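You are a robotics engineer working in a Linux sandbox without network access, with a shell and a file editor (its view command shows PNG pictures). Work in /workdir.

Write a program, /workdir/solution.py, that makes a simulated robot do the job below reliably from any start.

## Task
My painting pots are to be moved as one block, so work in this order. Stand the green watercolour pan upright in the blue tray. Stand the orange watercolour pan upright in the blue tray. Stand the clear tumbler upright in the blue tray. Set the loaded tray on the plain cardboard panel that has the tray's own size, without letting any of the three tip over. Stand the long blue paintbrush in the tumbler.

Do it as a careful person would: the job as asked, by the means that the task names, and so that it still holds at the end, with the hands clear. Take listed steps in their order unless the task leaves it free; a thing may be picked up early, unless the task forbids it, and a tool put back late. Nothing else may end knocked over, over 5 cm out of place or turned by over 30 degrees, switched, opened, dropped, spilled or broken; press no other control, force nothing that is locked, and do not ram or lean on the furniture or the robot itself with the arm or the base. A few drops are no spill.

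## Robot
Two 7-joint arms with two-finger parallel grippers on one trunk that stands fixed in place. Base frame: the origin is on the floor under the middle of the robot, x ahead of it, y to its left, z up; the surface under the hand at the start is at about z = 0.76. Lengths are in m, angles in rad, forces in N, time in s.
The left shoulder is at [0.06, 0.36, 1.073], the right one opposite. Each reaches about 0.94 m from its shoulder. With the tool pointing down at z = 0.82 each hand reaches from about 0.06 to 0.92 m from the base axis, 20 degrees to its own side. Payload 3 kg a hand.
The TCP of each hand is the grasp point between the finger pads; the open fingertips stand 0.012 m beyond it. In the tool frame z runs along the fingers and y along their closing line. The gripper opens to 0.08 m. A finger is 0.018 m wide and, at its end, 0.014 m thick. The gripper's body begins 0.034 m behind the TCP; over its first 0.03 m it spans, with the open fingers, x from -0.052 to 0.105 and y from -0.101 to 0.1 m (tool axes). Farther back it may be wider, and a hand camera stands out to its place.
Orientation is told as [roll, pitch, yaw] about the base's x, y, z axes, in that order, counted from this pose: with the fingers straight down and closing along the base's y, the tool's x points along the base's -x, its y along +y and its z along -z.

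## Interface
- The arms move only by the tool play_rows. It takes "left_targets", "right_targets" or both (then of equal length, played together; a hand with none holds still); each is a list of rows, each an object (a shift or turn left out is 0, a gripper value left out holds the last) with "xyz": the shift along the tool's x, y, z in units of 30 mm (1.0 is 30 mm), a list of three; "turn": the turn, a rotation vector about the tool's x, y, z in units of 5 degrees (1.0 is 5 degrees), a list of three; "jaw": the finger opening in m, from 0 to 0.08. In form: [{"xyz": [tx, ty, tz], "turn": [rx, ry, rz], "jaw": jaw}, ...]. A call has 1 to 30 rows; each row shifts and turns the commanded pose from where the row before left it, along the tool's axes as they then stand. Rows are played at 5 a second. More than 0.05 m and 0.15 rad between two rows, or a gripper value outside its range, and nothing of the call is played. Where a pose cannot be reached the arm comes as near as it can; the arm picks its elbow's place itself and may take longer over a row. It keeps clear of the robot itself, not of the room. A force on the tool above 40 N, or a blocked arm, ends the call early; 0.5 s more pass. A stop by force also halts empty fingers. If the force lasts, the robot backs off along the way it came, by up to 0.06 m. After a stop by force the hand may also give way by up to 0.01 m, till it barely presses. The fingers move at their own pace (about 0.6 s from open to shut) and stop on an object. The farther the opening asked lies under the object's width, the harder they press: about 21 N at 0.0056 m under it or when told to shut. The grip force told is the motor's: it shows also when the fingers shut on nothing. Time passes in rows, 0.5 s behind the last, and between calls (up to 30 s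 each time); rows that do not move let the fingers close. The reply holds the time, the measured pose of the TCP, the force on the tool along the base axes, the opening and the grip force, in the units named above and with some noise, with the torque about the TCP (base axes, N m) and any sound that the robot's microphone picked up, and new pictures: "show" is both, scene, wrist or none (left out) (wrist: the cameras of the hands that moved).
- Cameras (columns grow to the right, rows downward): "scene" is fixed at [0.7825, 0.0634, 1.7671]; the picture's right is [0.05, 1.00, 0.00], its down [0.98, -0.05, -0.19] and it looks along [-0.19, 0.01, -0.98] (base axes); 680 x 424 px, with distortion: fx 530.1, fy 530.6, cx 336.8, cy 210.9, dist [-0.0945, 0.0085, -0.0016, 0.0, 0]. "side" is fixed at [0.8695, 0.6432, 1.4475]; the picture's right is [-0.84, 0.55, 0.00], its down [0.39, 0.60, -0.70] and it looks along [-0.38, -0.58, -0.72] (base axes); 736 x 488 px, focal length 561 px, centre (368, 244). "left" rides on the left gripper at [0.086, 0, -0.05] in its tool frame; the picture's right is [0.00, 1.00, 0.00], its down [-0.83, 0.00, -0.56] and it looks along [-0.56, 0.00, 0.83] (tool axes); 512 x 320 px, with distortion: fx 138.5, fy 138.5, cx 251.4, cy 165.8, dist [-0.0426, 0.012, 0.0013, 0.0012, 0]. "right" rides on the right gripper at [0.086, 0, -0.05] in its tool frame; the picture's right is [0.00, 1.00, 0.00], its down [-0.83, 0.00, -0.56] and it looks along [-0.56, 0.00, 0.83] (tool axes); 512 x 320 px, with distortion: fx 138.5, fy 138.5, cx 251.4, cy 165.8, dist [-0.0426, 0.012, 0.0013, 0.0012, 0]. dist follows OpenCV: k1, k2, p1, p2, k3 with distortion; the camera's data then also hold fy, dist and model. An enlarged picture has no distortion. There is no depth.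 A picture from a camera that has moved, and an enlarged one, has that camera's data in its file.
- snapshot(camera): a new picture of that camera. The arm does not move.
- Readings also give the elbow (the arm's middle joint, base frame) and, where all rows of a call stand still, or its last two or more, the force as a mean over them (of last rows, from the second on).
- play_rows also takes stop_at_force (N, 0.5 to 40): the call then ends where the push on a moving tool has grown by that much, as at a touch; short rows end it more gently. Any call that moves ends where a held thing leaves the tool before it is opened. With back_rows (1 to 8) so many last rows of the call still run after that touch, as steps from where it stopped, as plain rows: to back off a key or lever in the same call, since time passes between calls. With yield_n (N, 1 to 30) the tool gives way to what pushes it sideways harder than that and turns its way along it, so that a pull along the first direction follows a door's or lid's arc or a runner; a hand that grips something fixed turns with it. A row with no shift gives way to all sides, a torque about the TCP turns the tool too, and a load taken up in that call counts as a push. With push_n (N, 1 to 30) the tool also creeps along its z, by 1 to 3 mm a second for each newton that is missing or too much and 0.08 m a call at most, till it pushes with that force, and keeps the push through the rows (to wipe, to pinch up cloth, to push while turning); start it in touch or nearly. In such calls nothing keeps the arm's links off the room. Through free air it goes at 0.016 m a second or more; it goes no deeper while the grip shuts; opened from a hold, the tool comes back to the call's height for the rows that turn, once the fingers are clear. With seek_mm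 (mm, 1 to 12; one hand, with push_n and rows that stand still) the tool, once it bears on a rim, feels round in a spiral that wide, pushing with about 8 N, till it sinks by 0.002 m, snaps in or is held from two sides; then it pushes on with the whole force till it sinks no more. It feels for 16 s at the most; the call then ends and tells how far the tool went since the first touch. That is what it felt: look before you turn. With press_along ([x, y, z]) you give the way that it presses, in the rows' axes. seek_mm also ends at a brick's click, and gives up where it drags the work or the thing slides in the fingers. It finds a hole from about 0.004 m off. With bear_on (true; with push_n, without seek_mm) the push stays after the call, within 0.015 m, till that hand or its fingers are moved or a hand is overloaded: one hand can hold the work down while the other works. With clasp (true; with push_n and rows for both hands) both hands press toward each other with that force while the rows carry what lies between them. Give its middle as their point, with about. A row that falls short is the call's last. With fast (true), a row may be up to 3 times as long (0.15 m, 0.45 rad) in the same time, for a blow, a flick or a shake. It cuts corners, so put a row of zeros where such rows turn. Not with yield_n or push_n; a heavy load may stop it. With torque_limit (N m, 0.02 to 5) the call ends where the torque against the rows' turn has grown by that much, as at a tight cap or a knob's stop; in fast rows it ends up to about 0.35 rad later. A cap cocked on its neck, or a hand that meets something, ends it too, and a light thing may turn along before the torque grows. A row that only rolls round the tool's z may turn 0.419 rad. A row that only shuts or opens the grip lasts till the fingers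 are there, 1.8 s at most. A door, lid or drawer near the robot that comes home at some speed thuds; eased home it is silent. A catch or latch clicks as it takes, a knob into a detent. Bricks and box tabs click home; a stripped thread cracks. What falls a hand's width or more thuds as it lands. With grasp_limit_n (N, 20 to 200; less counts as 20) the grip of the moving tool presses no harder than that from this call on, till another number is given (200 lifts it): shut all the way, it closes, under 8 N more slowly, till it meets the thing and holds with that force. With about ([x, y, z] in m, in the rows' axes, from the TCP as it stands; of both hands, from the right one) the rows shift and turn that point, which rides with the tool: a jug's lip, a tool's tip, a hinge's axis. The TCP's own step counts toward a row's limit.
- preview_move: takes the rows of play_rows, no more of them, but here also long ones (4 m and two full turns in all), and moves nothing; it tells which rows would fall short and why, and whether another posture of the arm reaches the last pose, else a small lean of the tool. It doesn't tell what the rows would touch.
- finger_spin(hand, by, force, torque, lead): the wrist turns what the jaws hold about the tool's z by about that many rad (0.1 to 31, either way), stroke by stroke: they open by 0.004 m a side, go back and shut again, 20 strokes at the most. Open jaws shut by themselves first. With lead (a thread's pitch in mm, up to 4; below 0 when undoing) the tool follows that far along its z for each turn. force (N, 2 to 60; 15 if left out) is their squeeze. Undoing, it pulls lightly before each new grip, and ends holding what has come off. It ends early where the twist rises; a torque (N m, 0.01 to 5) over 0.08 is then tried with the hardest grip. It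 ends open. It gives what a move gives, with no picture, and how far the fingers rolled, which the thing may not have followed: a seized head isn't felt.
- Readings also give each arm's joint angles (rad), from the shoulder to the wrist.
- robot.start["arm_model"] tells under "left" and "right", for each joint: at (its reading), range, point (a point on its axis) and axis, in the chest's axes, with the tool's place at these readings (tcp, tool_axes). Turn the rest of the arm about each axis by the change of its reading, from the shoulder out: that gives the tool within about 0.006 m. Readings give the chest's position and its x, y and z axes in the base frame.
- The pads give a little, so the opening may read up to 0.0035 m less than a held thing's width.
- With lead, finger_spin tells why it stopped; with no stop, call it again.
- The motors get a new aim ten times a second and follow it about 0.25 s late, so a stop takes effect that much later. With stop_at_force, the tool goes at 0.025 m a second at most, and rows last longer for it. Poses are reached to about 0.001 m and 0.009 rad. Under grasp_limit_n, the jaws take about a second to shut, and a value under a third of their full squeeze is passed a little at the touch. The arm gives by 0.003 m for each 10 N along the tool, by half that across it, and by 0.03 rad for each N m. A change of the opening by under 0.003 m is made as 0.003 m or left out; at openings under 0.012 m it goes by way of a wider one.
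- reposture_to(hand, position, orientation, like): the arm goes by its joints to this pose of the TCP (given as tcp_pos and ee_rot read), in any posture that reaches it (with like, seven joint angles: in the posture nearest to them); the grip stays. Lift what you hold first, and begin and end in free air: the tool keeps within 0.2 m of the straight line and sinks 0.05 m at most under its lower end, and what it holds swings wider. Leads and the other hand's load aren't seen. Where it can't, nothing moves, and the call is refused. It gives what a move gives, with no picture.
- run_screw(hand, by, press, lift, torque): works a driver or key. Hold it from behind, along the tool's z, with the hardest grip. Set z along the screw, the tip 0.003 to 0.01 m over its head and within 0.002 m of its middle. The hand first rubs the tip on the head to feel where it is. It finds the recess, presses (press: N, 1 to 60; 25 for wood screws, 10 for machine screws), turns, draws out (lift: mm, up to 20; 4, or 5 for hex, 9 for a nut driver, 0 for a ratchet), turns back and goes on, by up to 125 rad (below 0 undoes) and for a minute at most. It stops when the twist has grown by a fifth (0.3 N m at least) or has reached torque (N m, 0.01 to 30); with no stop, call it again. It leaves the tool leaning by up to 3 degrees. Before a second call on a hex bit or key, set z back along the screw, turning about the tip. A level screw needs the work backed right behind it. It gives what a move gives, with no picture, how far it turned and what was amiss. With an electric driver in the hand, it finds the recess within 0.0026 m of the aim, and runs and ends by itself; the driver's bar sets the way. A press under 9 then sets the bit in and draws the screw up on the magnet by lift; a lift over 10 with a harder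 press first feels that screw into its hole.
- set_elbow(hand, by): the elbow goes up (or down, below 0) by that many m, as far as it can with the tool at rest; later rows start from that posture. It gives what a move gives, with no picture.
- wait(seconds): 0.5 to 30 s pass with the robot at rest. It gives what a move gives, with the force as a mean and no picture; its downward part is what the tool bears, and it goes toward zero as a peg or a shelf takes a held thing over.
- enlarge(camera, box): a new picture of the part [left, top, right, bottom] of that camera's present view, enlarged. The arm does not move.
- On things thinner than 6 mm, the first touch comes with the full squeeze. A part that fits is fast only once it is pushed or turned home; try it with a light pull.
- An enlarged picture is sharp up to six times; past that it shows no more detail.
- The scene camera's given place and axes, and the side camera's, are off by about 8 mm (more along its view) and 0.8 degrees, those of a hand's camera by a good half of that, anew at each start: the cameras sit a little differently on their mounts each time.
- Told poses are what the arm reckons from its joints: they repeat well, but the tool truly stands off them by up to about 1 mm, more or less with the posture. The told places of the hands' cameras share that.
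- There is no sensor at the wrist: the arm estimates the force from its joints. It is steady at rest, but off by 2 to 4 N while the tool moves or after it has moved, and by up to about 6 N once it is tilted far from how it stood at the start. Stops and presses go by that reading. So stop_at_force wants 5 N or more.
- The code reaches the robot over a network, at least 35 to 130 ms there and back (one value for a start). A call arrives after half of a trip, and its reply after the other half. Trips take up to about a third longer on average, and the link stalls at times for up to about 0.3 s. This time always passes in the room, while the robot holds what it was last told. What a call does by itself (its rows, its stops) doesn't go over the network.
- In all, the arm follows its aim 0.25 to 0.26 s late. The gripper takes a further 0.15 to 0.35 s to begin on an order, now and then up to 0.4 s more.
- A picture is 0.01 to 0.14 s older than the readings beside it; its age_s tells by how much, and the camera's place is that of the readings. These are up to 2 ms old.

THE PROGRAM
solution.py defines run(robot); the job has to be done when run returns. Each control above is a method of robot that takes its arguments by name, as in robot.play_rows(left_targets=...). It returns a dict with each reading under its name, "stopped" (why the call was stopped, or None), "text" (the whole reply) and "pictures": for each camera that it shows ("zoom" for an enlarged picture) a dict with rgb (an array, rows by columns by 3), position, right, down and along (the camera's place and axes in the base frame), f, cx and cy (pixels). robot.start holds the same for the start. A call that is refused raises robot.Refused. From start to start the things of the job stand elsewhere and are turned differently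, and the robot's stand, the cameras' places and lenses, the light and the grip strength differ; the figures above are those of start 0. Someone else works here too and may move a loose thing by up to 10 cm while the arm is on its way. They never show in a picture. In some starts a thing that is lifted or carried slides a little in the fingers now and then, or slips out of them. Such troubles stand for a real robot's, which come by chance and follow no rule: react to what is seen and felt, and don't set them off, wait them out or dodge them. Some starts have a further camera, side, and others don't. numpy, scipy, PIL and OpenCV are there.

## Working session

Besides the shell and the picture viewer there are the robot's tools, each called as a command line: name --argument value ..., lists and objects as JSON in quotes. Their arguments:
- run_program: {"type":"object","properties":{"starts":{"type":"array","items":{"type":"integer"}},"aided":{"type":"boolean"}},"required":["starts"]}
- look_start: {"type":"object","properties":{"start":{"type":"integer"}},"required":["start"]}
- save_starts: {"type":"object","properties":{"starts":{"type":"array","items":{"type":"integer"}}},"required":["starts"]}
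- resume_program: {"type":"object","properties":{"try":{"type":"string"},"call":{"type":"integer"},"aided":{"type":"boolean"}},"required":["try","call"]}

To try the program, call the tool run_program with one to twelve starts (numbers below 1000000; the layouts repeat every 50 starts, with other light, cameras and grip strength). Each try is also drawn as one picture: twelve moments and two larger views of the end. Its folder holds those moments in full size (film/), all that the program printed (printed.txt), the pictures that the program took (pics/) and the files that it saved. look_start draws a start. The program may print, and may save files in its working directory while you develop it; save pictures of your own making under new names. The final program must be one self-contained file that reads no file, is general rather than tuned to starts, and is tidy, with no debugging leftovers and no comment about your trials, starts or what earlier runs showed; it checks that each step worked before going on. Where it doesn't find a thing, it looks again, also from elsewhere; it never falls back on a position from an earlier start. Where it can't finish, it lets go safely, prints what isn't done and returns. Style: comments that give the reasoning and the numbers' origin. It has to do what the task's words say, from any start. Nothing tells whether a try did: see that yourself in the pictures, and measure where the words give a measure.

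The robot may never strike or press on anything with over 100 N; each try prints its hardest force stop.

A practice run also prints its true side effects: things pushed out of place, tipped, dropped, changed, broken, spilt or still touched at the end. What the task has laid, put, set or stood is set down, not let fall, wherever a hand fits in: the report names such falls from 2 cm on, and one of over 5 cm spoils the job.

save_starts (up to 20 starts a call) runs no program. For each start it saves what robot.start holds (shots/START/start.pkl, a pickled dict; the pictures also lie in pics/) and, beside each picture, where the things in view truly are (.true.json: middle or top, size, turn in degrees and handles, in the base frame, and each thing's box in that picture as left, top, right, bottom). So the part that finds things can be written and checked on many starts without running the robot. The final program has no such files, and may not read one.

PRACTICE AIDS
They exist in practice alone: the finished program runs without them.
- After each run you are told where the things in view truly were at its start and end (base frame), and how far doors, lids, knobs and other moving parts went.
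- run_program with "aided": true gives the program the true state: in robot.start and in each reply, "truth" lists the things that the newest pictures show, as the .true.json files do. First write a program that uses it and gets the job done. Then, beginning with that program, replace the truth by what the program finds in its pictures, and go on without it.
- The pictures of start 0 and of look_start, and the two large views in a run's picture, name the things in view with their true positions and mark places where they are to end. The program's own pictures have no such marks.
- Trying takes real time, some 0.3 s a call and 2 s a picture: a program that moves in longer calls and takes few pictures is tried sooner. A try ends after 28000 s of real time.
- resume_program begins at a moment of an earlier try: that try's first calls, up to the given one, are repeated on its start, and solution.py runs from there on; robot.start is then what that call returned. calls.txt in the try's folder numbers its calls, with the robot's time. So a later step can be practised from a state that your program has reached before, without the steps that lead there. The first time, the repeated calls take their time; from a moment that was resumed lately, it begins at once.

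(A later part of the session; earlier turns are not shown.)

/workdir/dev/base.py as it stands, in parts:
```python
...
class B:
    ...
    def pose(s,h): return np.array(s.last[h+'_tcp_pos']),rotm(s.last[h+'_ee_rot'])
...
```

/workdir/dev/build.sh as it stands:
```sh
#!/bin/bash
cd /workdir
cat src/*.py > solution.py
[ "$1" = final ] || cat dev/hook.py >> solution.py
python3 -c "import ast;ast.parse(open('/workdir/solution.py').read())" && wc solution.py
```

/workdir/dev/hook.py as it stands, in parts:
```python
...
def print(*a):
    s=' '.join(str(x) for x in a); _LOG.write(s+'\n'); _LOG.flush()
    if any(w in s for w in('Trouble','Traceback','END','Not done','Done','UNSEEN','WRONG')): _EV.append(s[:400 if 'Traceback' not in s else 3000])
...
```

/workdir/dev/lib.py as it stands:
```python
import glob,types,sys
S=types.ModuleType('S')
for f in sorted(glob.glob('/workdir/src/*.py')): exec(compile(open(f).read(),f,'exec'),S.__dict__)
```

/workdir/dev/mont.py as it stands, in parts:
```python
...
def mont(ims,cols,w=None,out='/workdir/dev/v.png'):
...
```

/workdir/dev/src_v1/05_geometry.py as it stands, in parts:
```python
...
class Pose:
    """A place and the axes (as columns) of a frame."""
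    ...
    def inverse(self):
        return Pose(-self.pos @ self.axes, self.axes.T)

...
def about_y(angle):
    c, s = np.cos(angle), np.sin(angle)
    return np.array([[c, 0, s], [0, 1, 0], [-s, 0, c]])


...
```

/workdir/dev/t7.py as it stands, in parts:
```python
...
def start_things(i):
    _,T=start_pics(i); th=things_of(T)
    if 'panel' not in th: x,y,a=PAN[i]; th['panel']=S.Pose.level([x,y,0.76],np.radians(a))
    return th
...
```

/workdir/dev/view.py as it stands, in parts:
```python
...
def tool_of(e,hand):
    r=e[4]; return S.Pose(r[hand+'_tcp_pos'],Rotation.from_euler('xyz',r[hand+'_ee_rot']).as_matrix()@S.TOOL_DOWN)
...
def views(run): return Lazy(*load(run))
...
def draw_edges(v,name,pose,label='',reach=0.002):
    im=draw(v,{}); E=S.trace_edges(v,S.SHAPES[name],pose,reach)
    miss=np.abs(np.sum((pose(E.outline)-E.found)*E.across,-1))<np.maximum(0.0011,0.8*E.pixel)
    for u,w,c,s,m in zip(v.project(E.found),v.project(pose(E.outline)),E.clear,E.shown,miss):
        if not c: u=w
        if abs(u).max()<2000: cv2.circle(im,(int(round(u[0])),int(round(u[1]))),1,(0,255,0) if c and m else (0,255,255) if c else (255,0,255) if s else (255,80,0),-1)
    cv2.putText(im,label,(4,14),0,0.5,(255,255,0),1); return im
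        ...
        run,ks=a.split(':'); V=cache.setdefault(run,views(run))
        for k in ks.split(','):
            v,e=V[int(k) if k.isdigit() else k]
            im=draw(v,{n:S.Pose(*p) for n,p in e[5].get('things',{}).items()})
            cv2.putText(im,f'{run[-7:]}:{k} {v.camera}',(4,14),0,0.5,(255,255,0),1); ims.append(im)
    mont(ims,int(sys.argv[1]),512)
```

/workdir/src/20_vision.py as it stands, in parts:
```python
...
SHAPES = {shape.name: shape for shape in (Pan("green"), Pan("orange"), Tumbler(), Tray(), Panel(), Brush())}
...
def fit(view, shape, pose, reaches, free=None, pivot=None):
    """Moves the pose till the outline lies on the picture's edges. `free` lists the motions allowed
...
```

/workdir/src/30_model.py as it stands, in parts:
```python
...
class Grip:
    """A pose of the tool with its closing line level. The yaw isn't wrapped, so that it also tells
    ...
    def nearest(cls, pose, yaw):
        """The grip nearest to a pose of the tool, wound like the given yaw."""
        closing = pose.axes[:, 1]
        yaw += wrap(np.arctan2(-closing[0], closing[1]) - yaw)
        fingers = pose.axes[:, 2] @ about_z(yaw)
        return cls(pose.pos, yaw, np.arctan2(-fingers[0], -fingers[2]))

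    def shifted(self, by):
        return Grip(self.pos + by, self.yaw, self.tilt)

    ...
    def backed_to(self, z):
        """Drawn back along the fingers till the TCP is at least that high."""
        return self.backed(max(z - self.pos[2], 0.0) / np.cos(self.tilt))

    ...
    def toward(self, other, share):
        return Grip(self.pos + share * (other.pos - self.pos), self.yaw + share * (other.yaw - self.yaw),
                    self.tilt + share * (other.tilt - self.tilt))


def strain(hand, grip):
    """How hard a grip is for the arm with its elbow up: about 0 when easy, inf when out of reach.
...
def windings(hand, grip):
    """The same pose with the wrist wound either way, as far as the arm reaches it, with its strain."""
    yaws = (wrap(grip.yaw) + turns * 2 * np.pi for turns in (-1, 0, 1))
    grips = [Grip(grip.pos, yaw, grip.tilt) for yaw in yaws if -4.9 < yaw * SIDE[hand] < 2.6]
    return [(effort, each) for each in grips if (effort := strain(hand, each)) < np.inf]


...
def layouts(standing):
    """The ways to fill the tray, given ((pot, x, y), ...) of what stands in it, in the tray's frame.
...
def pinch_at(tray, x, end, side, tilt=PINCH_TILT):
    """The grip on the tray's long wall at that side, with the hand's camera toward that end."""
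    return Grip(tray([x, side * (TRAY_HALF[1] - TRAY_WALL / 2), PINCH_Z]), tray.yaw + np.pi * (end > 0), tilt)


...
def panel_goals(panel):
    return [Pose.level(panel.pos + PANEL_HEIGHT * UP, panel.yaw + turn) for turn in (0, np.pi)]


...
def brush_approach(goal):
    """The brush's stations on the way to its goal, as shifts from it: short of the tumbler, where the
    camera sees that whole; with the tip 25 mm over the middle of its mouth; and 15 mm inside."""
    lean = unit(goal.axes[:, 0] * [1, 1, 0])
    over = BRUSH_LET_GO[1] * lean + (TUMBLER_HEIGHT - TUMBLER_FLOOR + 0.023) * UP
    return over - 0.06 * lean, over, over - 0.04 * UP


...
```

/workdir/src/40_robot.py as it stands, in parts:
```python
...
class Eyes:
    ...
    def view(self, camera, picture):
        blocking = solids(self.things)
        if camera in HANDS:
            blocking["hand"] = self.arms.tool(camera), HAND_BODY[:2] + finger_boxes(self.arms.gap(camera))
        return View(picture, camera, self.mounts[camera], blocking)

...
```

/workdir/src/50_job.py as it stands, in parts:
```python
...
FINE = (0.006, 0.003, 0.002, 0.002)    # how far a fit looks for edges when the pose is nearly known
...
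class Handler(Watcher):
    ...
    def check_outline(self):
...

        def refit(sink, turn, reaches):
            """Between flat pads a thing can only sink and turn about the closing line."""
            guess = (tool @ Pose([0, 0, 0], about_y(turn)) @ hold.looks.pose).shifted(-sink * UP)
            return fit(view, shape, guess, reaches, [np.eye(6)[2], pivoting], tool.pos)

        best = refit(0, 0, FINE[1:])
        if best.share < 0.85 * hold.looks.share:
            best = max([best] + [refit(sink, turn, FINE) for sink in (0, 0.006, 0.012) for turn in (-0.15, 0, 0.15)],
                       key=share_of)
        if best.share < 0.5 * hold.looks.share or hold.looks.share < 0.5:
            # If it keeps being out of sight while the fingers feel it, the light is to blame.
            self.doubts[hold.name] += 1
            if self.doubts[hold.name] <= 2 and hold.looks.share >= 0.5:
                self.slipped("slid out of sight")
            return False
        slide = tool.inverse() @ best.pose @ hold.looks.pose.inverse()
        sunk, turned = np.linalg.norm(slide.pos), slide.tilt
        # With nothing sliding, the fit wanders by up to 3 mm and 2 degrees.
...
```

```bash
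cd /workdir && python3 dev/t7.py > /tmp/a.txt & cd /workdir; sleep 2; sed -i 's/return over - 0.06 \* lean, over, over - 0.04 \* UP/return over - 0.15 * lean, over, over - 0.04 * UP/' src/30_model.py; python3 dev/t7.py > /tmp/b.txt; wait; paste <(sed 's/.*| brush//' /tmp/a.txt) <(sed 's/.*| brush//' /tmp/b.txt) | cat -n | tail -31
```

```text
     5	0.2618997097015381	0.22124958038330078
     6	 left 1.1 -1.7,0.0->-3.4,1.13 0.5	 left 1.1 -1.7,0.0->-3.4,1.13 0.5
     7	 right 0.0 1.8,0.0->1.8,1.13 0.6	 right 0.0 1.8,0.0->1.8,1.13 0.5
     8	 right 0.0 2.0,0.0->1.8,1.13 0.8	 right 0.0 2.0,0.0->1.8,1.13 0.7
     9	 right 0.0 1.6,0.0->1.6,1.13 0.7	 right 0.0 1.6,0.0->1.8,1.13 0.6
    10	 right 0.6 1.6,0.0->1.6,1.13 0.6	 right 0.6 1.6,0.0->1.6,1.13 0.7
    11	 right 0.0 1.9,0.0->1.8,1.13 0.5	 right 0.0 1.9,0.0->1.8,1.13 0.5
    12	 right 0.0 1.2,0.0->1.3,1.13 0.6	 right 0.0 1.2,0.0->1.3,1.13 0.7
    13	 right 1.1 2.0,0.0->2.1,1.13 0.6	 right 1.1 2.0,0.0->2.1,1.13 0.7
    14	 right 0.6 1.6,0.0->1.6,1.13 0.8	 right 0.6 1.6,0.0->1.6,1.13 0.6
    15	 left 2.0 -2.1,0.0->-3.1,1.13 0.6	 left 2.0 -2.1,0.0->-3.1,1.13 0.4
    16	 right 0.3 3.4,0.0->2.4,1.13 0.8	 right 0.3 3.4,0.0->2.4,1.13 0.7
    17	 right 0.2 3.3,0.0->2.6,1.13 0.7	 right 0.3 3.3,0.0->2.4,1.13 0.7
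    18	 NONE 0.6	 NONE 0.6
    19	 right 0.7 1.4,0.0->1.3,1.13 0.5	 right 0.7 1.4,0.0->1.3,1.13 0.5
    20	 left 1.8 -1.6,0.0->-2.6,1.13 0.7	 left 1.8 -1.6,0.0->-2.6,1.13 0.7
    21	 right 0.9 -1.3,0.0->-1.3,1.13 0.5	 right 1.0 -1.3,0.0->-1.6,1.13 0.5
    22	 NONE 0.8	 NONE 0.8
    23	 right 0.5 1.2,0.0->1.0,1.13 0.7	 right 0.5 1.2,0.0->1.0,1.13 0.7
    24	 NONE 0.9	 NONE 0.9
    25	 right 1.6 -1.3,0.0->-1.3,1.13 0.7	 right 1.6 -1.3,0.0->-1.3,1.13 0.6
    26	 left 1.0 -2.1,0.0->-3.4,1.13 0.7	 left 1.0 -2.1,0.0->-3.4,1.13 0.6
    27	 right 1.2 -1.4,0.0->-1.3,1.13 0.5	 right 1.2 -1.4,0.0->-1.6,1.13 0.4
    28	 right 0.0 1.6,0.0->1.6,1.13 0.6	 right 0.0 1.6,0.0->1.6,1.13 0.6
    29	 right 1.3 1.7,0.0->1.6,1.13 0.6	 right 1.3 1.7,0.0->1.6,1.13 0.7
    30	 left 1.9 -1.6,0.0->-3.4,1.13 0.5	 left 1.9 -1.6,0.0->-3.4,1.13 0.5
    31	 right 0.9 1.8,0.0->1.8,1.13 0.5	 right 0.9 1.8,0.0->1.8,1.13 0.5
    32	 right 0.7 1.2,0.0->1.3,1.13 0.7	 right 0.7 1.2,0.0->1.3,1.13 0.6
    33	27 inf None 0.1  0.0	27 inf None 0.1  0.0
    34	 NONE 0.7	 NONE 0.6
    35	 right 1.0 1.7,0.0->1.8,1.13 0.6	 right 1.0 1.7,0.0->1.8,1.13 0.6
```

```bash
cd /workdir && dev/build.sh dev
```

```text
 1817 11094 91984 solution.py
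```

run_program --starts '[2,9,12,13,27,28]' --aided true

```text
start 2: the program ran to its end; ended at 228 s after 145 calls; force stops 0; side effects: none; picture: runs/012_start2/film.png
truly, at the start (base frame, m): green watercolour pan middle [0.608, 0.443, 0.769], turned 91.0 degrees; parts tray top [0.716, 0.164, 0.764], turned -94.0 degrees; orange watercolour pan middle [0.545, 0.368, 0.769], turned 10.0 degrees; tumbler middle [0.723, 0.018, 0.802], turned 120.0 degrees; parts tray middle [0.716, 0.164, 0.775], turned -94.0 degrees; cardboard panel top [0.65, -0.17, 0.763], turned 54.0 degrees; art brush middle [0.555, 0.122, 0.765], turned -68.0 degrees; water glass top [0.723, 0.018, 0.772], turned 120.0 degrees; cardboard panel middle [0.65, -0.17, 0.761], turned 54.0 degrees; cardboard trimming middle [0.778, 0.03, 0.761], turned -82.0 degrees; cardboard trimming middle [0.785, 0.105, 0.761], turned -102.0 degrees; short craft stick middle [0.855, -0.165, 0.761], turned 0.0 degrees
truly, at the end (base frame, m): green watercolour pan middle [0.673, -0.131, 0.776], turned 58.0 degrees; parts tray top [0.65, -0.169, 0.767], turned -126.0 degrees; orange watercolour pan middle [0.671, -0.178, 0.776], turned -30.0 degrees; tumbler middle [0.618, -0.193, 0.809], turned 89.0 degrees; parts tray middle [0.65, -0.169, 0.778], turned -126.0 degrees; cardboard panel top [0.65, -0.17, 0.763], turned 54.0 degrees; art brush middle [0.628, -0.23, 0.873], turned -74.0 degrees; water glass top [0.618, -0.193, 0.779], turned 89.0 degrees
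truly, parts that move: springy stick end turns from 0 (shut) to 12 (open) degrees: -0 at the start, -0 to -0 on the way, -0 at the end; front note roller turns from 0 (shut) to 360 (open) degrees: 0 at the start, 0 to 0 on the way, 0 at the end; confirm push button slides from 0 (shut) to 2 (open) mm: -0 at the start, -0 to -0 on the way, -0 at the end
Done.
END calls 145 pics 68 clock 228.3 cpu 34

start 9: the program ran to its end; ended at 253 s after 170 calls; force stops 0; side effects: none; picture: runs/012_start9/film.png
truly, at the start (base frame, m): green watercolour pan middle [0.582, 0.517, 0.769], turned -93.0 degrees; parts tray top [0.686, 0.187, 0.764], turned 124.0 degrees; orange watercolour pan middle [0.689, 0.414, 0.769], turned 92.0 degrees; tumbler middle [0.747, -0.049, 0.802], turned -123.0 degrees; parts tray middle [0.686, 0.187, 0.775], turned 124.0 degrees; cardboard panel top [0.688, -0.287, 0.763], turned 96.0 degrees; art brush middle [0.547, -0.054, 0.765], turned 60.0 degrees; water glass top [0.747, -0.049, 0.772], turned -123.0 degrees; cardboard cash card middle [0.8, 0.335, 0.761], turned -95.0 degrees; cardboard strip middle [0.805, 0.44, 0.761], turned -2.0 degrees; cardboard cash card middle [0.815, 0.225, 0.761], turned -82.0 degrees; card banknote middle [0.805, 0.555, 0.76], turned -86.0 degrees; cardboard trimming middle [0.785, 0.105, 0.761], turned -102.0 degrees; cardboard trimming middle [0.82, 0.135, 0.761], turned -55.0 degrees
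truly, at the end (base frame, m): green watercolour pan middle [0.69, -0.335, 0.776], turned -117.0 degrees; parts tray top [0.689, -0.288, 0.767], turned 96.0 degrees; orange watercolour pan middle [0.712, -0.291, 0.776], turned 67.0 degrees; tumbler middle [0.671, -0.254, 0.809], turned 177.0 degrees; parts tray middle [0.689, -0.288, 0.778], turned 96.0 degrees; cardboard panel top [0.688, -0.287, 0.763], turned 96.0 degrees; art brush middle [0.71, -0.255, 0.873], turned 0.0 degrees; water glass top [0.671, -0.254, 0.779], turned 177.0 degrees
truly, parts that move: springy stick end turns from 0 (shut) to 12 (open) degrees: -0 at the start, -0 to -0 on the way, -0 at the end; note flap turns from 0 (shut) to 140 (open) degrees: -0 at the start, -0 to -0 on the way, -0 at the end; front note roller turns from 0 (shut) to 360 (open) degrees: 0 at the start, 0 to 0 on the way, 0 at the end; confirm push button slides from 0 (shut) to 2 (open) mm: -0 at the start, -0 to -0 on the way, -0 at the end; glue gun trigger slides from 0 (shut) to 9 (open) mm: -0 at the start, -0 to -0 on the way, -0 at the end; glue gun switch slides from 0 (shut) to 7 (open) mm: -0 at the start, -0 to -0 on the way, -0 at the end
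Trouble: the orange pan isn't where it should be
Done.
END calls 170 pics 82 clock 252.5 cpu 30

start 12: the program ran to its end; ended at 294 s after 181 calls; force stops 0; side effects: none; picture: runs/012_start12/film.png
truly, at the start (base frame, m): green watercolour pan middle [0.688, 0.344, 0.769], turned 90.0 degrees; parts tray top [0.676, 0.084, 0.764], turned 1.0 degrees; orange watercolour pan middle [0.593, 0.376, 0.769], turned 83.0 degrees; tumbler middle [0.62, -0.147, 0.802], turned -53.0 degrees; parts tray middle [0.676, 0.084, 0.775], turned 1.0 degrees; cardboard panel top [0.708, -0.469, 0.763], turned -136.0 degrees; art brush middle [0.567, 0.071, 0.765], turned 94.0 degrees; water glass top [0.62, -0.147, 0.772], turned -53.0 degrees
truly, at the end (base frame, m): green watercolour pan middle [0.744, -0.44, 0.776], turned -46.0 degrees; parts tray top [0.709, -0.469, 0.767], turned -136.0 degrees; orange watercolour pan middle [0.698, -0.449, 0.776], turned -54.0 degrees; tumbler middle [0.688, -0.503, 0.809], turned 171.0 degrees; parts tray middle [0.709, -0.469, 0.778], turned -136.0 degrees; cardboard panel top [0.708, -0.469, 0.763], turned -136.0 degrees; art brush middle [0.691, -0.541, 0.873], turned -86.0 degrees; water glass top [0.688, -0.503, 0.779], turned 171.0 degrees; cardboard panel middle [0.708, -0.469, 0.761], turned -136.0 degrees
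truly, parts that move: springy stick end turns from 0 (shut) to 12 (open) degrees: -0 at the start, -0 to -0 on the way, -0 at the end; front note roller turns from 0 (shut) to 360 (open) degrees: 0 at the start, 0 to 0 on the way, 0 at the end
Trouble: the tumbler has left the fingers
Done.
END calls 181 pics 74 clock 294.4 cpu 34

start 13: the program ran to its end; ended at 231 s after 153 calls; force stops 0; side effects: none; picture: runs/012_start13/film.png
truly, at the start (base frame, m): green watercolour pan middle [0.607, 0.322, 0.769], turned -82.0 degrees; parts tray top [0.652, 0.134, 0.764], turned 177.0 degrees; orange watercolour pan middle [0.553, 0.253, 0.769], turned 1.0 degrees; tumbler middle [0.647, -0.213, 0.802], turned -54.0 degrees; parts tray middle [0.652, 0.134, 0.775], turned 177.0 degrees; cardboard panel top [0.508, -0.358, 0.763], turned -85.0 degrees; art brush middle [0.557, -0.093, 0.765], turned -101.0 degrees; water glass top [0.647, -0.213, 0.772], turned -54.0 degrees; cardboard panel middle [0.508, -0.358, 0.761], turned -85.0 degrees; cardboard trimming middle [0.728, -0.02, 0.761], turned -82.0 degrees; short craft stick middle [0.805, -0.215, 0.761], turned 0.0 degrees; glue rod middle [0.777, -0.295, 0.763], turned -92.0 degrees; short bamboo peg middle [0.8, -0.245, 0.762], turned -8.0 degrees; springy stick end middle [0.819, -0.215, 0.761], turned to -0.0 degrees (shut 0.0, open 12.0); glue rod middle [0.779, -0.32, 0.763], turned -89.0 degrees; cardboard trimming middle [0.735, 0.055, 0.761], turned -102.0 degrees
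truly, at the end (base frame, m): green watercolour pan middle [0.528, -0.348, 0.776], turned -166.0 degrees; parts tray top [0.509, -0.357, 0.767], turned 95.0 degrees; orange watercolour pan middle [0.501, -0.311, 0.776], turned -86.0 degrees; tumbler middle [0.502, -0.396, 0.809], turned -140.0 degrees; parts tray middle [0.509, -0.357, 0.778], turned 95.0 degrees; cardboard panel top [0.508, -0.358, 0.763], turned -85.0 degrees; art brush middle [0.49, -0.432, 0.873], turned -108.0 degrees; water glass top [0.502, -0.396, 0.779], turned -140.0 degrees; cardboard panel middle [0.508, -0.358, 0.761], turned -85.0 degrees
truly, parts that move: springy stick end turns from 0 (shut) to 12 (open) degrees: -0 at the start, -0 to -0 on the way, -0 at the end; confirm push button slides from 0 (shut) to 2 (open) mm: -0 at the start, -0 to -0 on the way, -0 at the end; front note roller turns from 0 (shut) to 360 (open) degrees: 0 at the start, 0 to 0 on the way, 0 at the end
Trouble: the tumbler has slid far
Trouble (small slide noted) tray
Done.
END calls 153 pics 68 clock 230.9 cpu 31

start 27: the program ran to its end; ended at 65 s after 15 calls; force stops 0; side effects: none; picture: runs/012_start27/film.png
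truly, at the start (base frame, m): green watercolour pan middle [0.761, 0.322, 0.769], turned -180.0 degrees; parts tray top [0.727, 0.025, 0.764], turned -13.0 degrees; orange watercolour pan middle [0.655, 0.285, 0.769], turned 180.0 degrees; tumbler middle [0.703, -0.124, 0.802], turned -178.0 degrees; parts tray middle [0.727, 0.025, 0.775], turned -13.0 degrees; cardboard panel top [0.728, -0.245, 0.763], turned 29.0 degrees; art brush middle [0.6, 0.0, 0.765], turned -90.0 degrees; water glass top [0.703, -0.124, 0.772], turned -178.0 degrees; cardboard panel middle [0.728, -0.245, 0.761], turned 29.0 degrees; cardboard trimming middle [0.828, -0.07, 0.761], turned -82.0 degrees; short craft stick middle [0.905, -0.265, 0.761], turned 0.0 degrees; cardboard cash card middle [0.85, 0.235, 0.761], turned -95.0 degrees; cardboard strip middle [0.855, 0.34, 0.761], turned -2.0 degrees; glue rod middle [0.877, -0.345, 0.763], turned -92.0 degrees; short bamboo peg middle [0.9, -0.295, 0.762], turned -8.0 degrees; cardboard trimming middle [0.835, 0.005, 0.761], turned -102.0 degrees
truly, at the end (base frame, m): green watercolour pan middle [0.761, 0.322, 0.769], turned -180.0 degrees; parts tray top [0.727, 0.025, 0.764], turned -13.0 degrees; orange watercolour pan middle [0.655, 0.285, 0.769], turned 180.0 degrees; tumbler middle [0.703, -0.124, 0.802], turned -178.0 degrees; parts tray middle [0.727, 0.025, 0.775], turned -13.0 degrees; cardboard panel top [0.728, -0.245, 0.763], turned 29.0 degrees; art brush middle [0.6, 0.0, 0.765], turned -90.0 degrees; water glass top [0.703, -0.124, 0.772], turned -178.0 degrees
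truly, parts that move: springy stick end turns from 0 (shut) to 12 (open) degrees: -0 at the start, -0 to -0 on the way, -0 at the end
Trouble: there's no spot for the tray from which the job can go on
Trouble: there's no spot for the tray from which the job can go on
Trouble: there's no spot for the tray from which the job can go on
Trouble: there's no spot for the tray from which the job can go on
Not done: standing the green pan in the tray, standing the orange pan in the tray, standing the tumbler in the
END calls 15 pics 10 clock 65.0 cpu 233

start 28: the program ran to its end; ended at 308 s after 272 calls; force stops 0; side effects: none; picture: runs/012_start28/film.png
truly, at the start (base frame, m): green watercolour pan middle [0.593, 0.359, 0.769], turned 171.0 degrees; parts tray top [0.72, 0.184, 0.764], turned -94.0 degrees; orange watercolour pan middle [0.661, 0.479, 0.769], turned -88.0 degrees; tumbler middle [0.726, 0.018, 0.802], turned -166.0 degrees; parts tray middle [0.72, 0.184, 0.775], turned -94.0 degrees; cardboard panel top [0.613, -0.345, 0.763], turned -45.0 degrees; art brush middle [0.592, 0.147, 0.765], turned 79.0 degrees; water glass top [0.726, 0.018, 0.772], turned -166.0 degrees; cardboard cash card middle [0.85, 0.335, 0.761], turned -95.0 degrees; cardboard strip middle [0.855, 0.44, 0.761], turned -2.0 degrees; cardboard cash card middle [0.865, 0.225, 0.761], turned -82.0 degrees; cardboard trimming middle [0.835, 0.105, 0.761], turned -102.0 degrees; cardboard panel middle [0.613, -0.345, 0.761], turned -45.0 degrees; cardboard trimming middle [0.87, 0.135, 0.761], turned -55.0 degrees; card banknote middle [0.855, 0.555, 0.76], turned -86.0 degrees; cardboard trimming middle [0.828, 0.03, 0.761], turned -82.0 degrees
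truly, at the end (base frame, m): green watercolour pan middle [0.704, 0.213, 0.773], turned 174.0 degrees; parts tray top [0.72, 0.184, 0.764], turned -94.0 degrees; orange watercolour pan middle [0.743, 0.187, 0.773], turned -85.0 degrees; tumbler middle [0.706, 0.145, 0.806], turned -163.0 degrees; parts tray middle [0.72, 0.184, 0.775], turned -94.0 degrees; cardboard panel top [0.613, -0.345, 0.763], turned -45.0 degrees; art brush middle [0.592, 0.147, 0.765], turned 79.0 degrees; water glass top [0.706, 0.145, 0.776], turned -163.0 degrees; cardboard panel middle [0.613, -0.345, 0.761], turned -45.0 degrees
truly, parts that move: springy stick end turns from 0 (shut) to 12 (open) degrees: -0 at the start, -0 to -0 on the way, -0 at the end; confirm push button slides from 0 (shut) to 2 (open) mm: -0 at the start, -0 to -0 on the way, -0 at the end
Trouble: the tray doesn't stay in one place
Trouble: the tray doesn't stay in one place
Trouble: the tray doesn't stay in one place
Trouble: the tray doesn't stay in one place
Not done: setting the tray on the panel, standing the brush in the tumbler
END calls 272 pics 124 clock 308.1 cpu 59
```

```bash
cd /workdir && grep -n -B8 -A6 "Trouble" runs/012_start9/dev.txt | cut -c1-150; echo ======; grep -B3 -A5 "Trouble" runs/012_start13/dev.txt | cut -c1-150; echo =====; grep -B3 -A5 "Trouble" runs/012_start12/dev.txt | cut -c1-150; echo ====; grep -A22 -m1 "Now setting" runs/012_start28/dev.txt | cut -c1-260
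```

```text
14-      [35] truth green pan: [0.709, 0.145, 0.807] -90.0 -> [0.709, 0.145, 0.773] -90.0 tilt 0
15-   [35] t=80.2 look left tray True err [ 0.6 -0.5] -0.4deg
16-   [36] t=80.2 look left green pan True err [0.1 0.1]
17-Now standing the orange pan in the tray
18-   [38] t=86.6 look left orange pan True err [ 0.2 -0.7]
19-      [42] truth orange pan: [0.689, 0.414, 0.769] 92.0 -> [0.628, 0.34, 0.769] 90.0 tilt 0
20-      [46] MISS orange pan reach 0.12
21-   [46] t=99.7 look left orange pan False 
22:Trouble: the orange pan isn't where it should be
23-Now finding the orange pan
24-      [49] MISS orange pan reach 0.12
25-   [49] t=101.0 look left orange pan False 
26-      [52] MISS orange pan reach 0.12
27-   [52] t=105.3 look left orange pan False 
28-   [67] t=117.7 look left orange pan True err [-0.3 -0.6]
======
   [61] t=118.4 look right tumbler True err [0.9 0.2]
      [68] held tumbler: centre in tool [-0.   0.3 23. ] yaw -54.0 tilt 0 z [0.76, 0.845]
      [70] held tumbler: centre in tool [ 0.8 -0.1 24. ] yaw -54.0 tilt 1 z [0.801, 0.887]
Trouble: the tumbler has slid far
   [74] t=134.7 release 
Now finding the tumbler
      [76] truth tumbler: [0.648, -0.213, 0.844] -54.0 -> [0.645, -0.204, 0.802] -54.0 tilt 0
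   [76] t=135.9 look right tumbler True err [0.1 0.8]
Now standing the tumbler in the tray
--
      [116] truth orange pan: [0.572, 0.005, 0.79] -26.0 -> [0.54, -0.115, 0.79] -48.0 tilt 5
      [116] truth tumbler: [0.645, -0.037, 0.823] -80.0 -> [0.594, -0.183, 0.817] -102.0 tilt 5
      [116] held tray: centre in tool [35.1 48.4 28.8] yaw 133.0 tilt 5 z [0.767, 0.81]
Trouble (small slide noted) tray
   [116] t=186.0 follow slid=True at [ 0.58  -0.081  0.8  ] gap 0.0026
      [118] held tray: centre in tool [35.4 47.7 28.2] yaw 110.0 tilt 1 z [0.778, 0.81]
   [118] t=189.9 follow slid=False at [ 0.564 -0.215  0.802] gap 0.0026
      [120] held tray: centre in tool [35.6 47.7 28.7] yaw 95.0 tilt 1 z [0.777, 0.809]
   [120] t=192.5 follow slid=False at [ 0.554 -0.308  0.801] gap 0.0026
=====
   [60] t=114.8 look left tumbler True err [-1.4 -0.2]
      [67] held tumbler: centre in tool [-1.5  0.  24.4] yaw -53.0 tilt 0 z [0.76, 0.845]
      [68] t=123.5 STOPPED: stopped in row 5 (left hand): the held thing left the tool; the commanded pose is now the measured one {'left_tcp_pos': [0
Trouble: the tumbler has left the fingers
   [70] t=126.4 release 
Now finding the tumbler
      [73] truth tumbler: [0.62, -0.147, 0.802] -53.0 -> [0.622, -0.151, 0.802] -53.0 tilt 0
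   [73] t=135.8 look right tumbler True err [-0.2  0.6]
Now standing the tumbler in the tray
====
Now setting the tray on the panel
   [82] t=137.6 look right panel True err [ 0.9 -2.3] 0.5deg
   [85] t=145.7 look left tray True err [ 1.4 -1.2] 0.4deg
      [87] preview: left hand would fall short: row 4, 5, 6 (row 4: the arm is stretched; short by 0.069 m and 0.716 rad; another posture of the arm reaches the last pose)
   [89] t=147.1 look left tray True err [ 1.4 -1.2] 0.4deg
      [91] preview: left hand would fall short: row 4, 5, 6 (row 4: the arm is stretched; short by 0.072 m and 0.733 rad; another posture of the arm reaches the last pose)
   [93] t=148.6 look left tray True err [ 1.2 -1.1] 0.5deg
      [95] preview: left hand would fall short: row 4, 5, 6 (row 4: the arm is stretched; short by 0.066 m and 0.681 rad; another posture of the arm reaches the last pose)
   [97] t=150.1 look left tray True err [ 1.3 -1. ] 0.4deg
      [99] preview: left hand would fall short: row 4, 5 (row 4: the arm is stretched; short by 0.066 m and 0.681 rad; another posture of the arm reaches the last pose)
   [101] t=151.4 look left tray True err [ 1.1 -0.8] 0.4deg
      [103] preview: left hand would fall short: row 4, 5, 6 (row 4: the arm is stretched; short by 0.072 m and 0.75 rad; another posture of the arm reaches the last pose)
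Trouble: the tray doesn't stay in one place
Now setting the tray on the panel
   [106] t=158.8 look right panel True err [ 1.2 -1.6] 0.5deg
   [109] t=166.8 look left tray True err [ 1.1 -1.3] 0.4deg
      [111] preview: left hand would fall short: row 4, 5, 6 (row 4: the arm is stretched; short by 0.067 m and 0.681 rad; another posture of the arm reaches the last pose)
   [113] t=168.4 look left tray True err [ 0.5 -1.7] 0.4deg
      [115] preview: left hand would fall short: row 4, 5, 6 (row 4: the arm is stretched; short by 0.065 m and 0.681 rad; another posture of the arm reaches the last pose)
   [117] t=169.9 look left tray True err [ 1.2 -1.1] 0.4deg
      [119] preview: left hand would fall short: row 4, 5 (row 4: the arm is stretched; short by 0.066 m and 0.681 rad; another posture of the arm reaches the last pose)
   [121] t=171.5 look left tray True err [ 1.8 -1.3] 0.3deg
      [123] preview: left hand would fall short: row 4, 5, 6 (row 4: the arm is stretched; short by 0.071 m and 0.733 rad; another posture of the arm reaches the last pose)
```

```bash
cd /workdir && python3 dev/view.py 3 012_start9:42,44,45,46,48,49,51,52 012_start13:68,70
```

```text
Traceback (most recent call last):
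  File "/workdir/dev/view.py", line 40, in <module>
    v,e=V[int(k) if k.isdigit() else k]
        ~^^^^^^^^^^^^^^^^^^^^^^^^^^^^^^
  File "/workdir/dev/view.py", line 16, in __getitem__
    e=dict.__getitem__(s,k); v=S.View(e[2],e[1],s.m[e[1]],{})
KeyError: 44
```

View /workdir/dev/v.png

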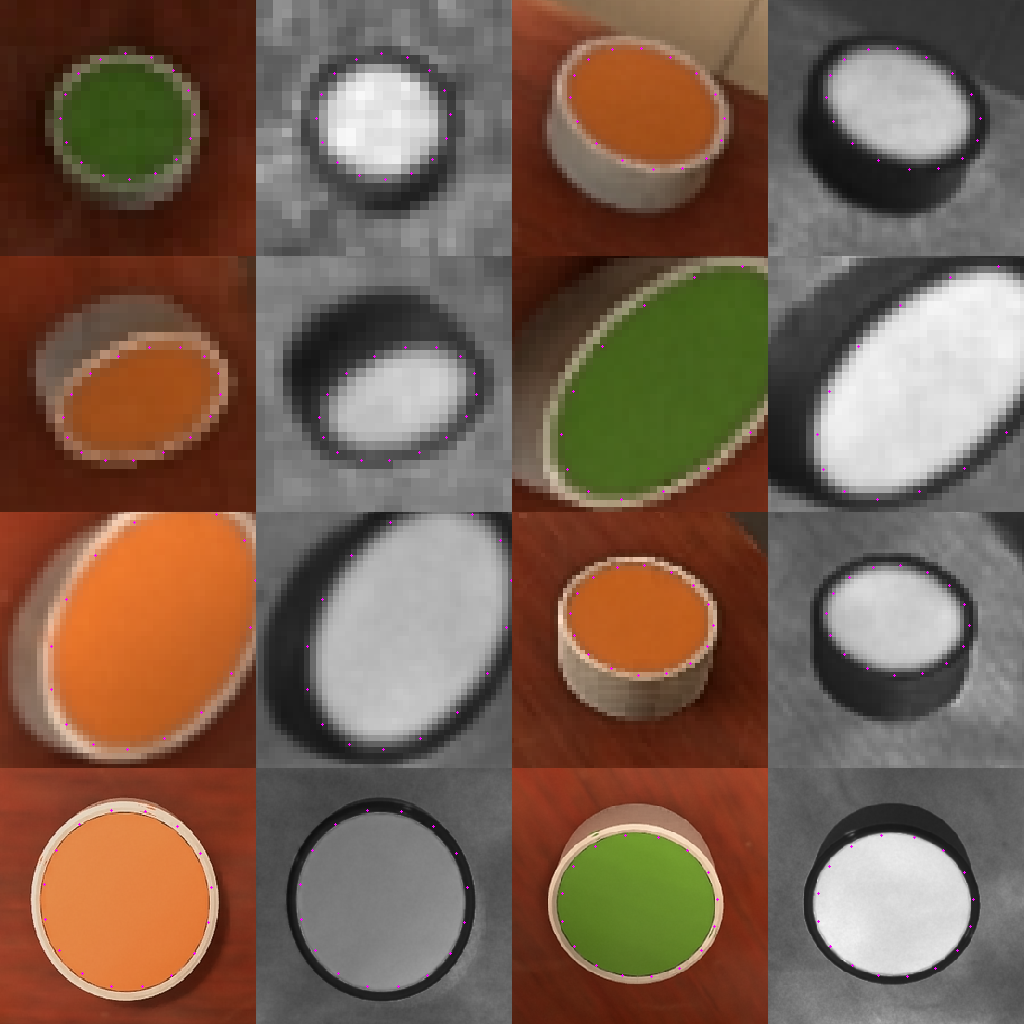

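```bash
cd /workdir && python3 - <<'EOF'
p='dev/view.py'; s=open(p).read()
s=s.replace("""        for k in ks.split(','):
            v,e=V[int(k) if k.isdigit() else k]
""","""        keys=[]
        for k in ks.split(','):
            keys+=list(range(int(k.split('-')[0]),int(k.split('-')[1])+1)) if '-' in k else [int(k) if k.isdigit() else k]
        for k in keys:
            if k not in V: continue
            v,e=V[k]
""")
open(p,'w').write(s)
EOF
python3 dev/view.py 3 012_start9:42-52 012_start13:68,70
```

```text
(no output)
```

View /workdir/dev/v.png

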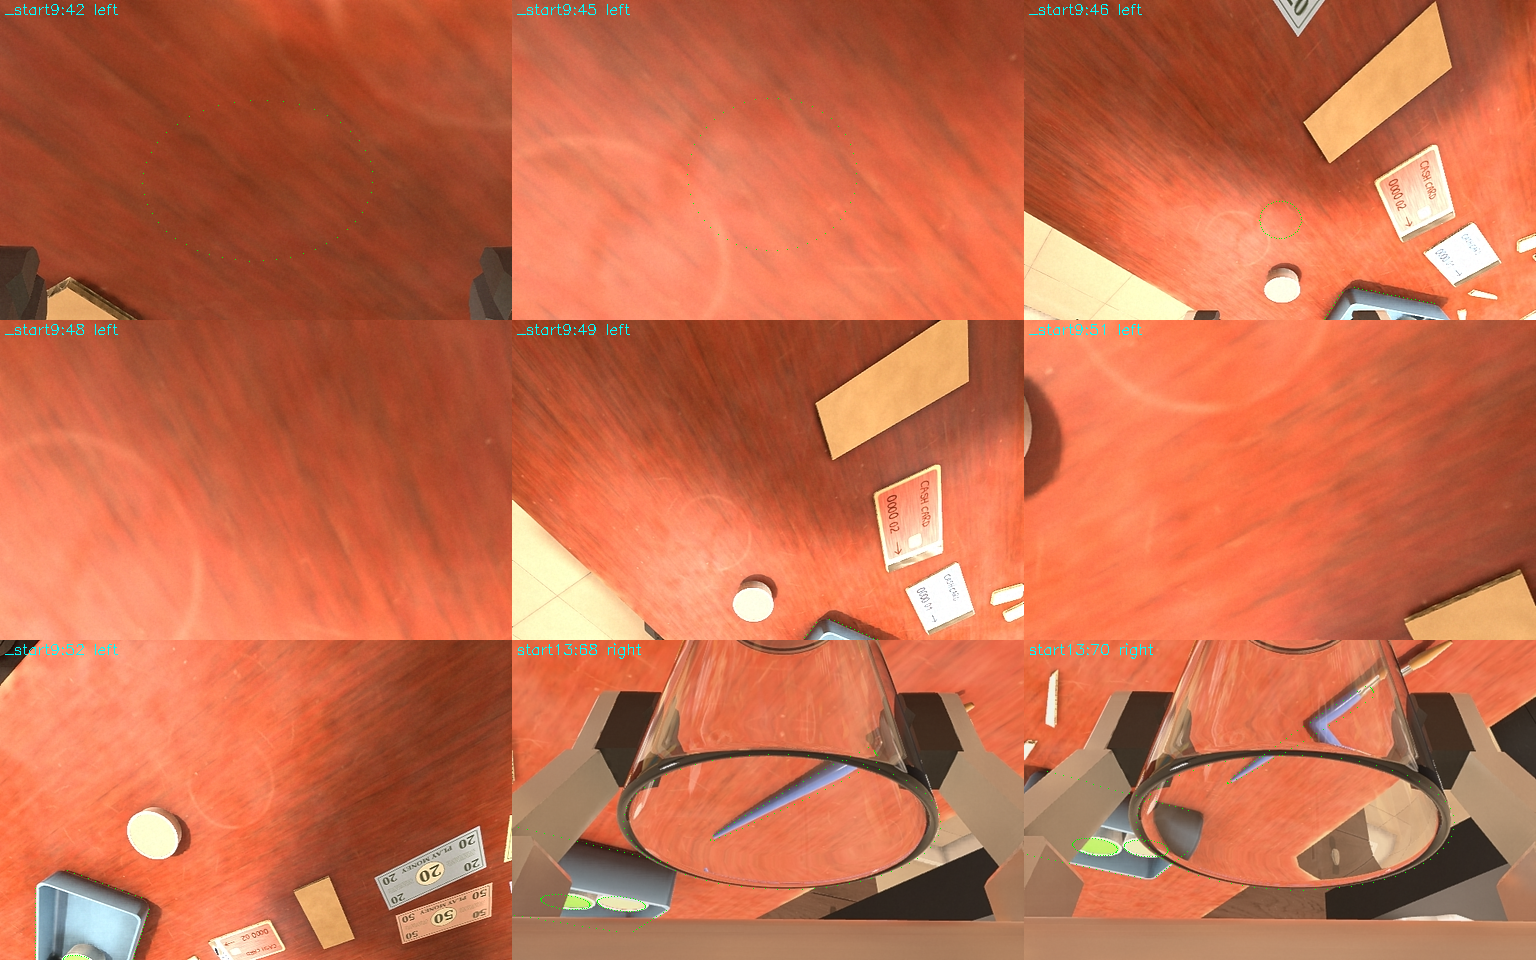

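```bash
cd /workdir && cat > dev/t15.py <<'EOF'
import sys; sys.path.insert(0,'/workdir/dev')
from view import *
run,a,b=sys.argv[1],int(sys.argv[2]),int(sys.argv[3])
V=views(run); v,e=V[a]; name,hand,hp,ha=e[5]['holding']; shape=S.SHAPES[name]
tool=tool_of(e,hand); P=S.Pose(*e[5]['things'][name]); piv=[0,0,0,*tool.axes[:,1]]
first=S.fit(v,shape,P,(0.004,0.002,0.002),[*np.eye(6)[:3],piv],tool.pos)
looks=tool.inverse()@first.pose
d=tool.inverse()@first.pose@(tool.inverse()@P).inverse(); print('first',first.share,d.pos*1000,np.degrees(d.tilt))
ims=[draw_edges(v,name,first.pose)]
v,e=V[b]; tool=tool_of(e,hand); piv=[0,0,0,*tool.axes[:,1]]
R=[]
for sink,turn,reaches in [(0,0,S.FINE[1:])]+[(s,t,S.FINE) for s in (0,0.006,0.012) for t in (-0.15,0,0.15)]:
    guess=(tool@S.Pose([0,0,0],S.about_y(turn))@looks).shifted(-sink*S.UP)
    f=S.fit(v,shape,guess,reaches,[np.eye(6)[2],piv],tool.pos)
    sl=tool.inverse()@f.pose@looks.inverse(); print(sink,turn,round(f.share,2),sl.pos*1000,round(np.degrees(sl.tilt),1)); R.append(f)
ims+=[draw_edges(v,name,R[0].pose),draw_edges(v,name,max(R,key=S.share_of).pose)]
mont(ims,3,512)
EOF
python3 dev/t15.py 012_start13 68 70
```

```text
first 0.7666666666666667 [-1.5  -1.    0.91] 0.5855237580306639
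0 0 0.42 [-0.   -0.    0.46] 0.1
0 -0.15 0.48 [ 0.01  0.01 -2.27] 3.9
0 0 0.48 [ 0.06  0.01 -2.26] 3.9
0 0.15 0.42 [-0.03 -0.    0.36] 0.1
0.006 -0.15 0.23 [-0.14 -0.02  4.45] 9.9
0.006 0 0.48 [ 0.34 -0.01  2.31] 3.3
0.006 0.15 0.42 [-0.04 -0.03  5.78] 8.4
0.012 -0.15 0.2 [-1.61 -0.06 12.7 ] 16.0
0.012 0 0.17 [-0.46 -0.05 10.63] 1.9
0.012 0.15 0.5 [ 0.52 -0.04  7.15] 11.1
```

View /workdir/dev/v.png

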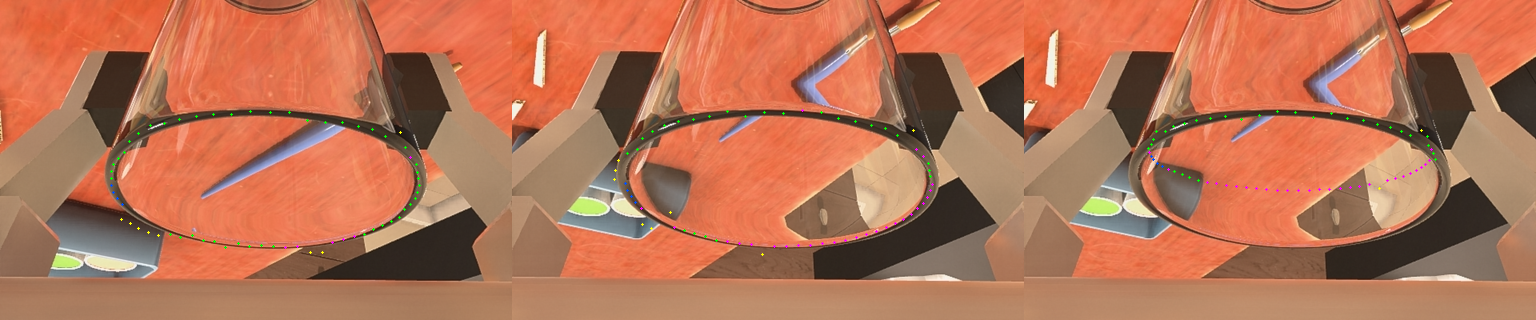

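```bash
cd /workdir && python3 - <<'EOF'
p='src/50_job.py'; s=open(p).read()
s=s.replace("""            best = max([best] + [refit(sink, turn, FINE) for sink in (0, 0.006, 0.012) for turn in (-0.15, 0, 0.15)],
                       key=share_of)
        if best.share < 0.5 * hold.looks.share or hold.looks.share < 0.5:""","""            # Half an outline fits many poses, so another one has to explain clearly more.
            other = max((refit(sink, turn, FINE) for sink in (0, 0.006, 0.012) for turn in (-0.15, 0, 0.15)),
                        key=share_of)
            best = other if other.share > best.share + 0.18 else best
        if best.share < 0.4 * hold.looks.share or hold.looks.share < 0.5:""")
open(p,'w').write(s)
EOF
cat > dev/t16.py <<'EOF'
import sys; sys.path.insert(0,'dev')
from t7 import *
for i in (27,28):
    th=start_things(i); print(i,{k:(np.round(v.pos[:2],3).tolist(),round(np.degrees(v.yaw))) for k,v in th.items()})
    for cost,slots,pinch in S.layouts(()):
        g=S.pinch_at(th['tray'],*pinch); msg=''
        for hand in S.HANDS:
            for e,p in S.windings(hand,g):
                for goal in S.panel_goals(th['panel']):
                    q=S.Grip.nearest(goal@th['tray'].inverse()@p.pose,p.yaw)
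                    for e2,q2 in S.windings(hand,q):
                        msg+=f' | {hand} {p.yaw:.1f}->{q2.yaw:.1f} '+str([round(float(S.strain(hand,p.toward(q2,k/5).shifted(0.016*S.UP))),1) for k in range(6)])+f' up {S.strain(hand,p.backed_to(S.TRAVEL_Z)):.1f} {S.strain(hand,q2.backed_to(S.TRAVEL_Z)):.1f}'
        reach={h:len(S.windings(h,g)) for h in S.HANDS}
        print('  ',round(cost,1),np.round(pinch,3),reach,msg)
EOF
python3 dev/t16.py
```

```text
27 {'green pan': ([0.761, 0.322], -180), 'orange pan': ([0.655, 0.285], 180), 'tumbler': ([0.703, -0.124], -178), 'tray': ([0.727, 0.025], -13), 'brush': ([0.6, 0.0], -90), 'panel': ([0.728, -0.245], 29)}
   0.0 [-0.008  1.    -1.   ] {'left': 1, 'right': 1}  | right 2.9->0.5 [0.5, 0.0, 0.0, 0.0, 0.0, 0.1] up 0.1 inf
   0.0 [-0.008  1.     1.   ] {'left': 1, 'right': 1}  | right 2.9->0.5 [0.0, 0.0, 0.0, 0.2, 0.5, 0.8] up 0.0 inf
   0.0 [ 0.008 -1.    -1.   ] {'left': 0, 'right': 0} 
   0.0 [ 0.008 -1.     1.   ] {'left': 0, 'right': 0} 
   0.0 [-0.008  1.    -1.   ] {'left': 1, 'right': 1}  | right 2.9->0.5 [0.5, 0.0, 0.0, 0.0, 0.0, 0.1] up 0.1 inf
   0.0 [-0.008  1.     1.   ] {'left': 1, 'right': 1}  | right 2.9->0.5 [0.0, 0.0, 0.0, 0.2, 0.5, 0.8] up 0.0 inf
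   0.0 [ 0.008 -1.    -1.   ] {'left': 0, 'right': 0} 
   0.0 [ 0.008 -1.     1.   ] {'left': 0, 'right': 0} 
   3.8 [-0.045  1.    -1.   ] {'left': 1, 'right': 1} 
   3.8 [-0.045  1.     1.   ] {'left': 1, 'right': 1} 
   3.8 [ 0.045 -1.    -1.   ] {'left': 0, 'right': 0} 
   3.8 [ 0.045 -1.     1.   ] {'left': 0, 'right': 0} 
   3.8 [-0.045  1.    -1.   ] {'left': 1, 'right': 1} 
   3.8 [-0.045  1.     1.   ] {'left': 1, 'right': 1} 
   3.8 [ 0.045 -1.    -1.   ] {'left': 0, 'right': 0} 
   3.8 [ 0.045 -1.     1.   ] {'left': 0, 'right': 0} 
28 {'green pan': ([0.593, 0.359], 171), 'orange pan': ([0.661, 0.479], -88), 'tumbler': ([0.726, 0.018], -166), 'tray': ([0.72, 0.184], -94), 'brush': ([0.592, 0.147], 79), 'panel': ([0.613, -0.345], -45)}
   0.0 [-0.008  1.    -1.   ] {'left': 1, 'right': 0} 
   0.0 [-0.008  1.     1.   ] {'left': 1, 'right': 0} 
   0.0 [ 0.008 -1.    -1.   ] {'left': 1, 'right': 0} 
   0.0 [ 0.008 -1.     1.   ] {'left': 1, 'right': 0} 
   0.0 [-0.008  1.    -1.   ] {'left': 1, 'right': 0} 
   0.0 [-0.008  1.     1.   ] {'left': 1, 'right': 0} 
   0.0 [ 0.008 -1.    -1.   ] {'left': 1, 'right': 0} 
   0.0 [ 0.008 -1.     1.   ] {'left': 1, 'right': 0} 
   3.8 [-0.045  1.    -1.   ] {'left': 1, 'right': 0}  | left 1.5->-3.9 [0.0, 0.0, 0.1, 0.3, 0.1, 0.9] up 0.0 0.2
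   3.8 [-0.045  1.     1.   ] {'left': 1, 'right': 0}  | left 1.5->-3.9 [0.0, 0.8, inf, inf, 0.2, 0.7] up 0.0 0.5
   3.8 [ 0.045 -1.    -1.   ] {'left': 1, 'right': 1}  | left -1.6->-3.9 [0.0, 0.0, 0.0, 0.1, 0.6, 0.7] up 0.0 0.5 | right -1.6->-0.8 [0.9, 0.0, 0.0, 0.0, 0.0, 0.0] up 0.8 0.0 | right -1.6->2.4 [0.9, 0.0, 0.0, 0.0, 0.0, 0.9] up 0.8 0.2
   3.8 [ 0.045 -1.     1.   ] {'left': 1, 'right': 0}  | left -1.6->-3.9 [0.3, 0.0, 0.0, 0.0, 0.1, 0.9] up 0.7 0.2
   3.8 [-0.045  1.    -1.   ] {'left': 1, 'right': 0}  | left 1.5->-3.9 [0.0, 0.0, 0.1, 0.3, 0.1, 0.9] up 0.0 0.2
   3.8 [-0.045  1.     1.   ] {'left': 1, 'right': 0}  | left 1.5->-3.9 [0.0, 0.8, inf, inf, 0.2, 0.7] up 0.0 0.5
   3.8 [ 0.045 -1.    -1.   ] {'left': 1, 'right': 1}  | left -1.6->-3.9 [0.0, 0.0, 0.0, 0.1, 0.6, 0.7] up 0.0 0.5 | right -1.6->-0.8 [0.9, 0.0, 0.0, 0.0, 0.0, 0.0] up 0.8 0.0 | right -1.6->2.4 [0.9, 0.0, 0.0, 0.0, 0.0, 0.9] up 0.8 0.2
   3.8 [ 0.045 -1.     1.   ] {'left': 1, 'right': 0}  | left -1.6->-3.9 [0.3, 0.0, 0.0, 0.0, 0.1, 0.9] up 0.7 0.2
```

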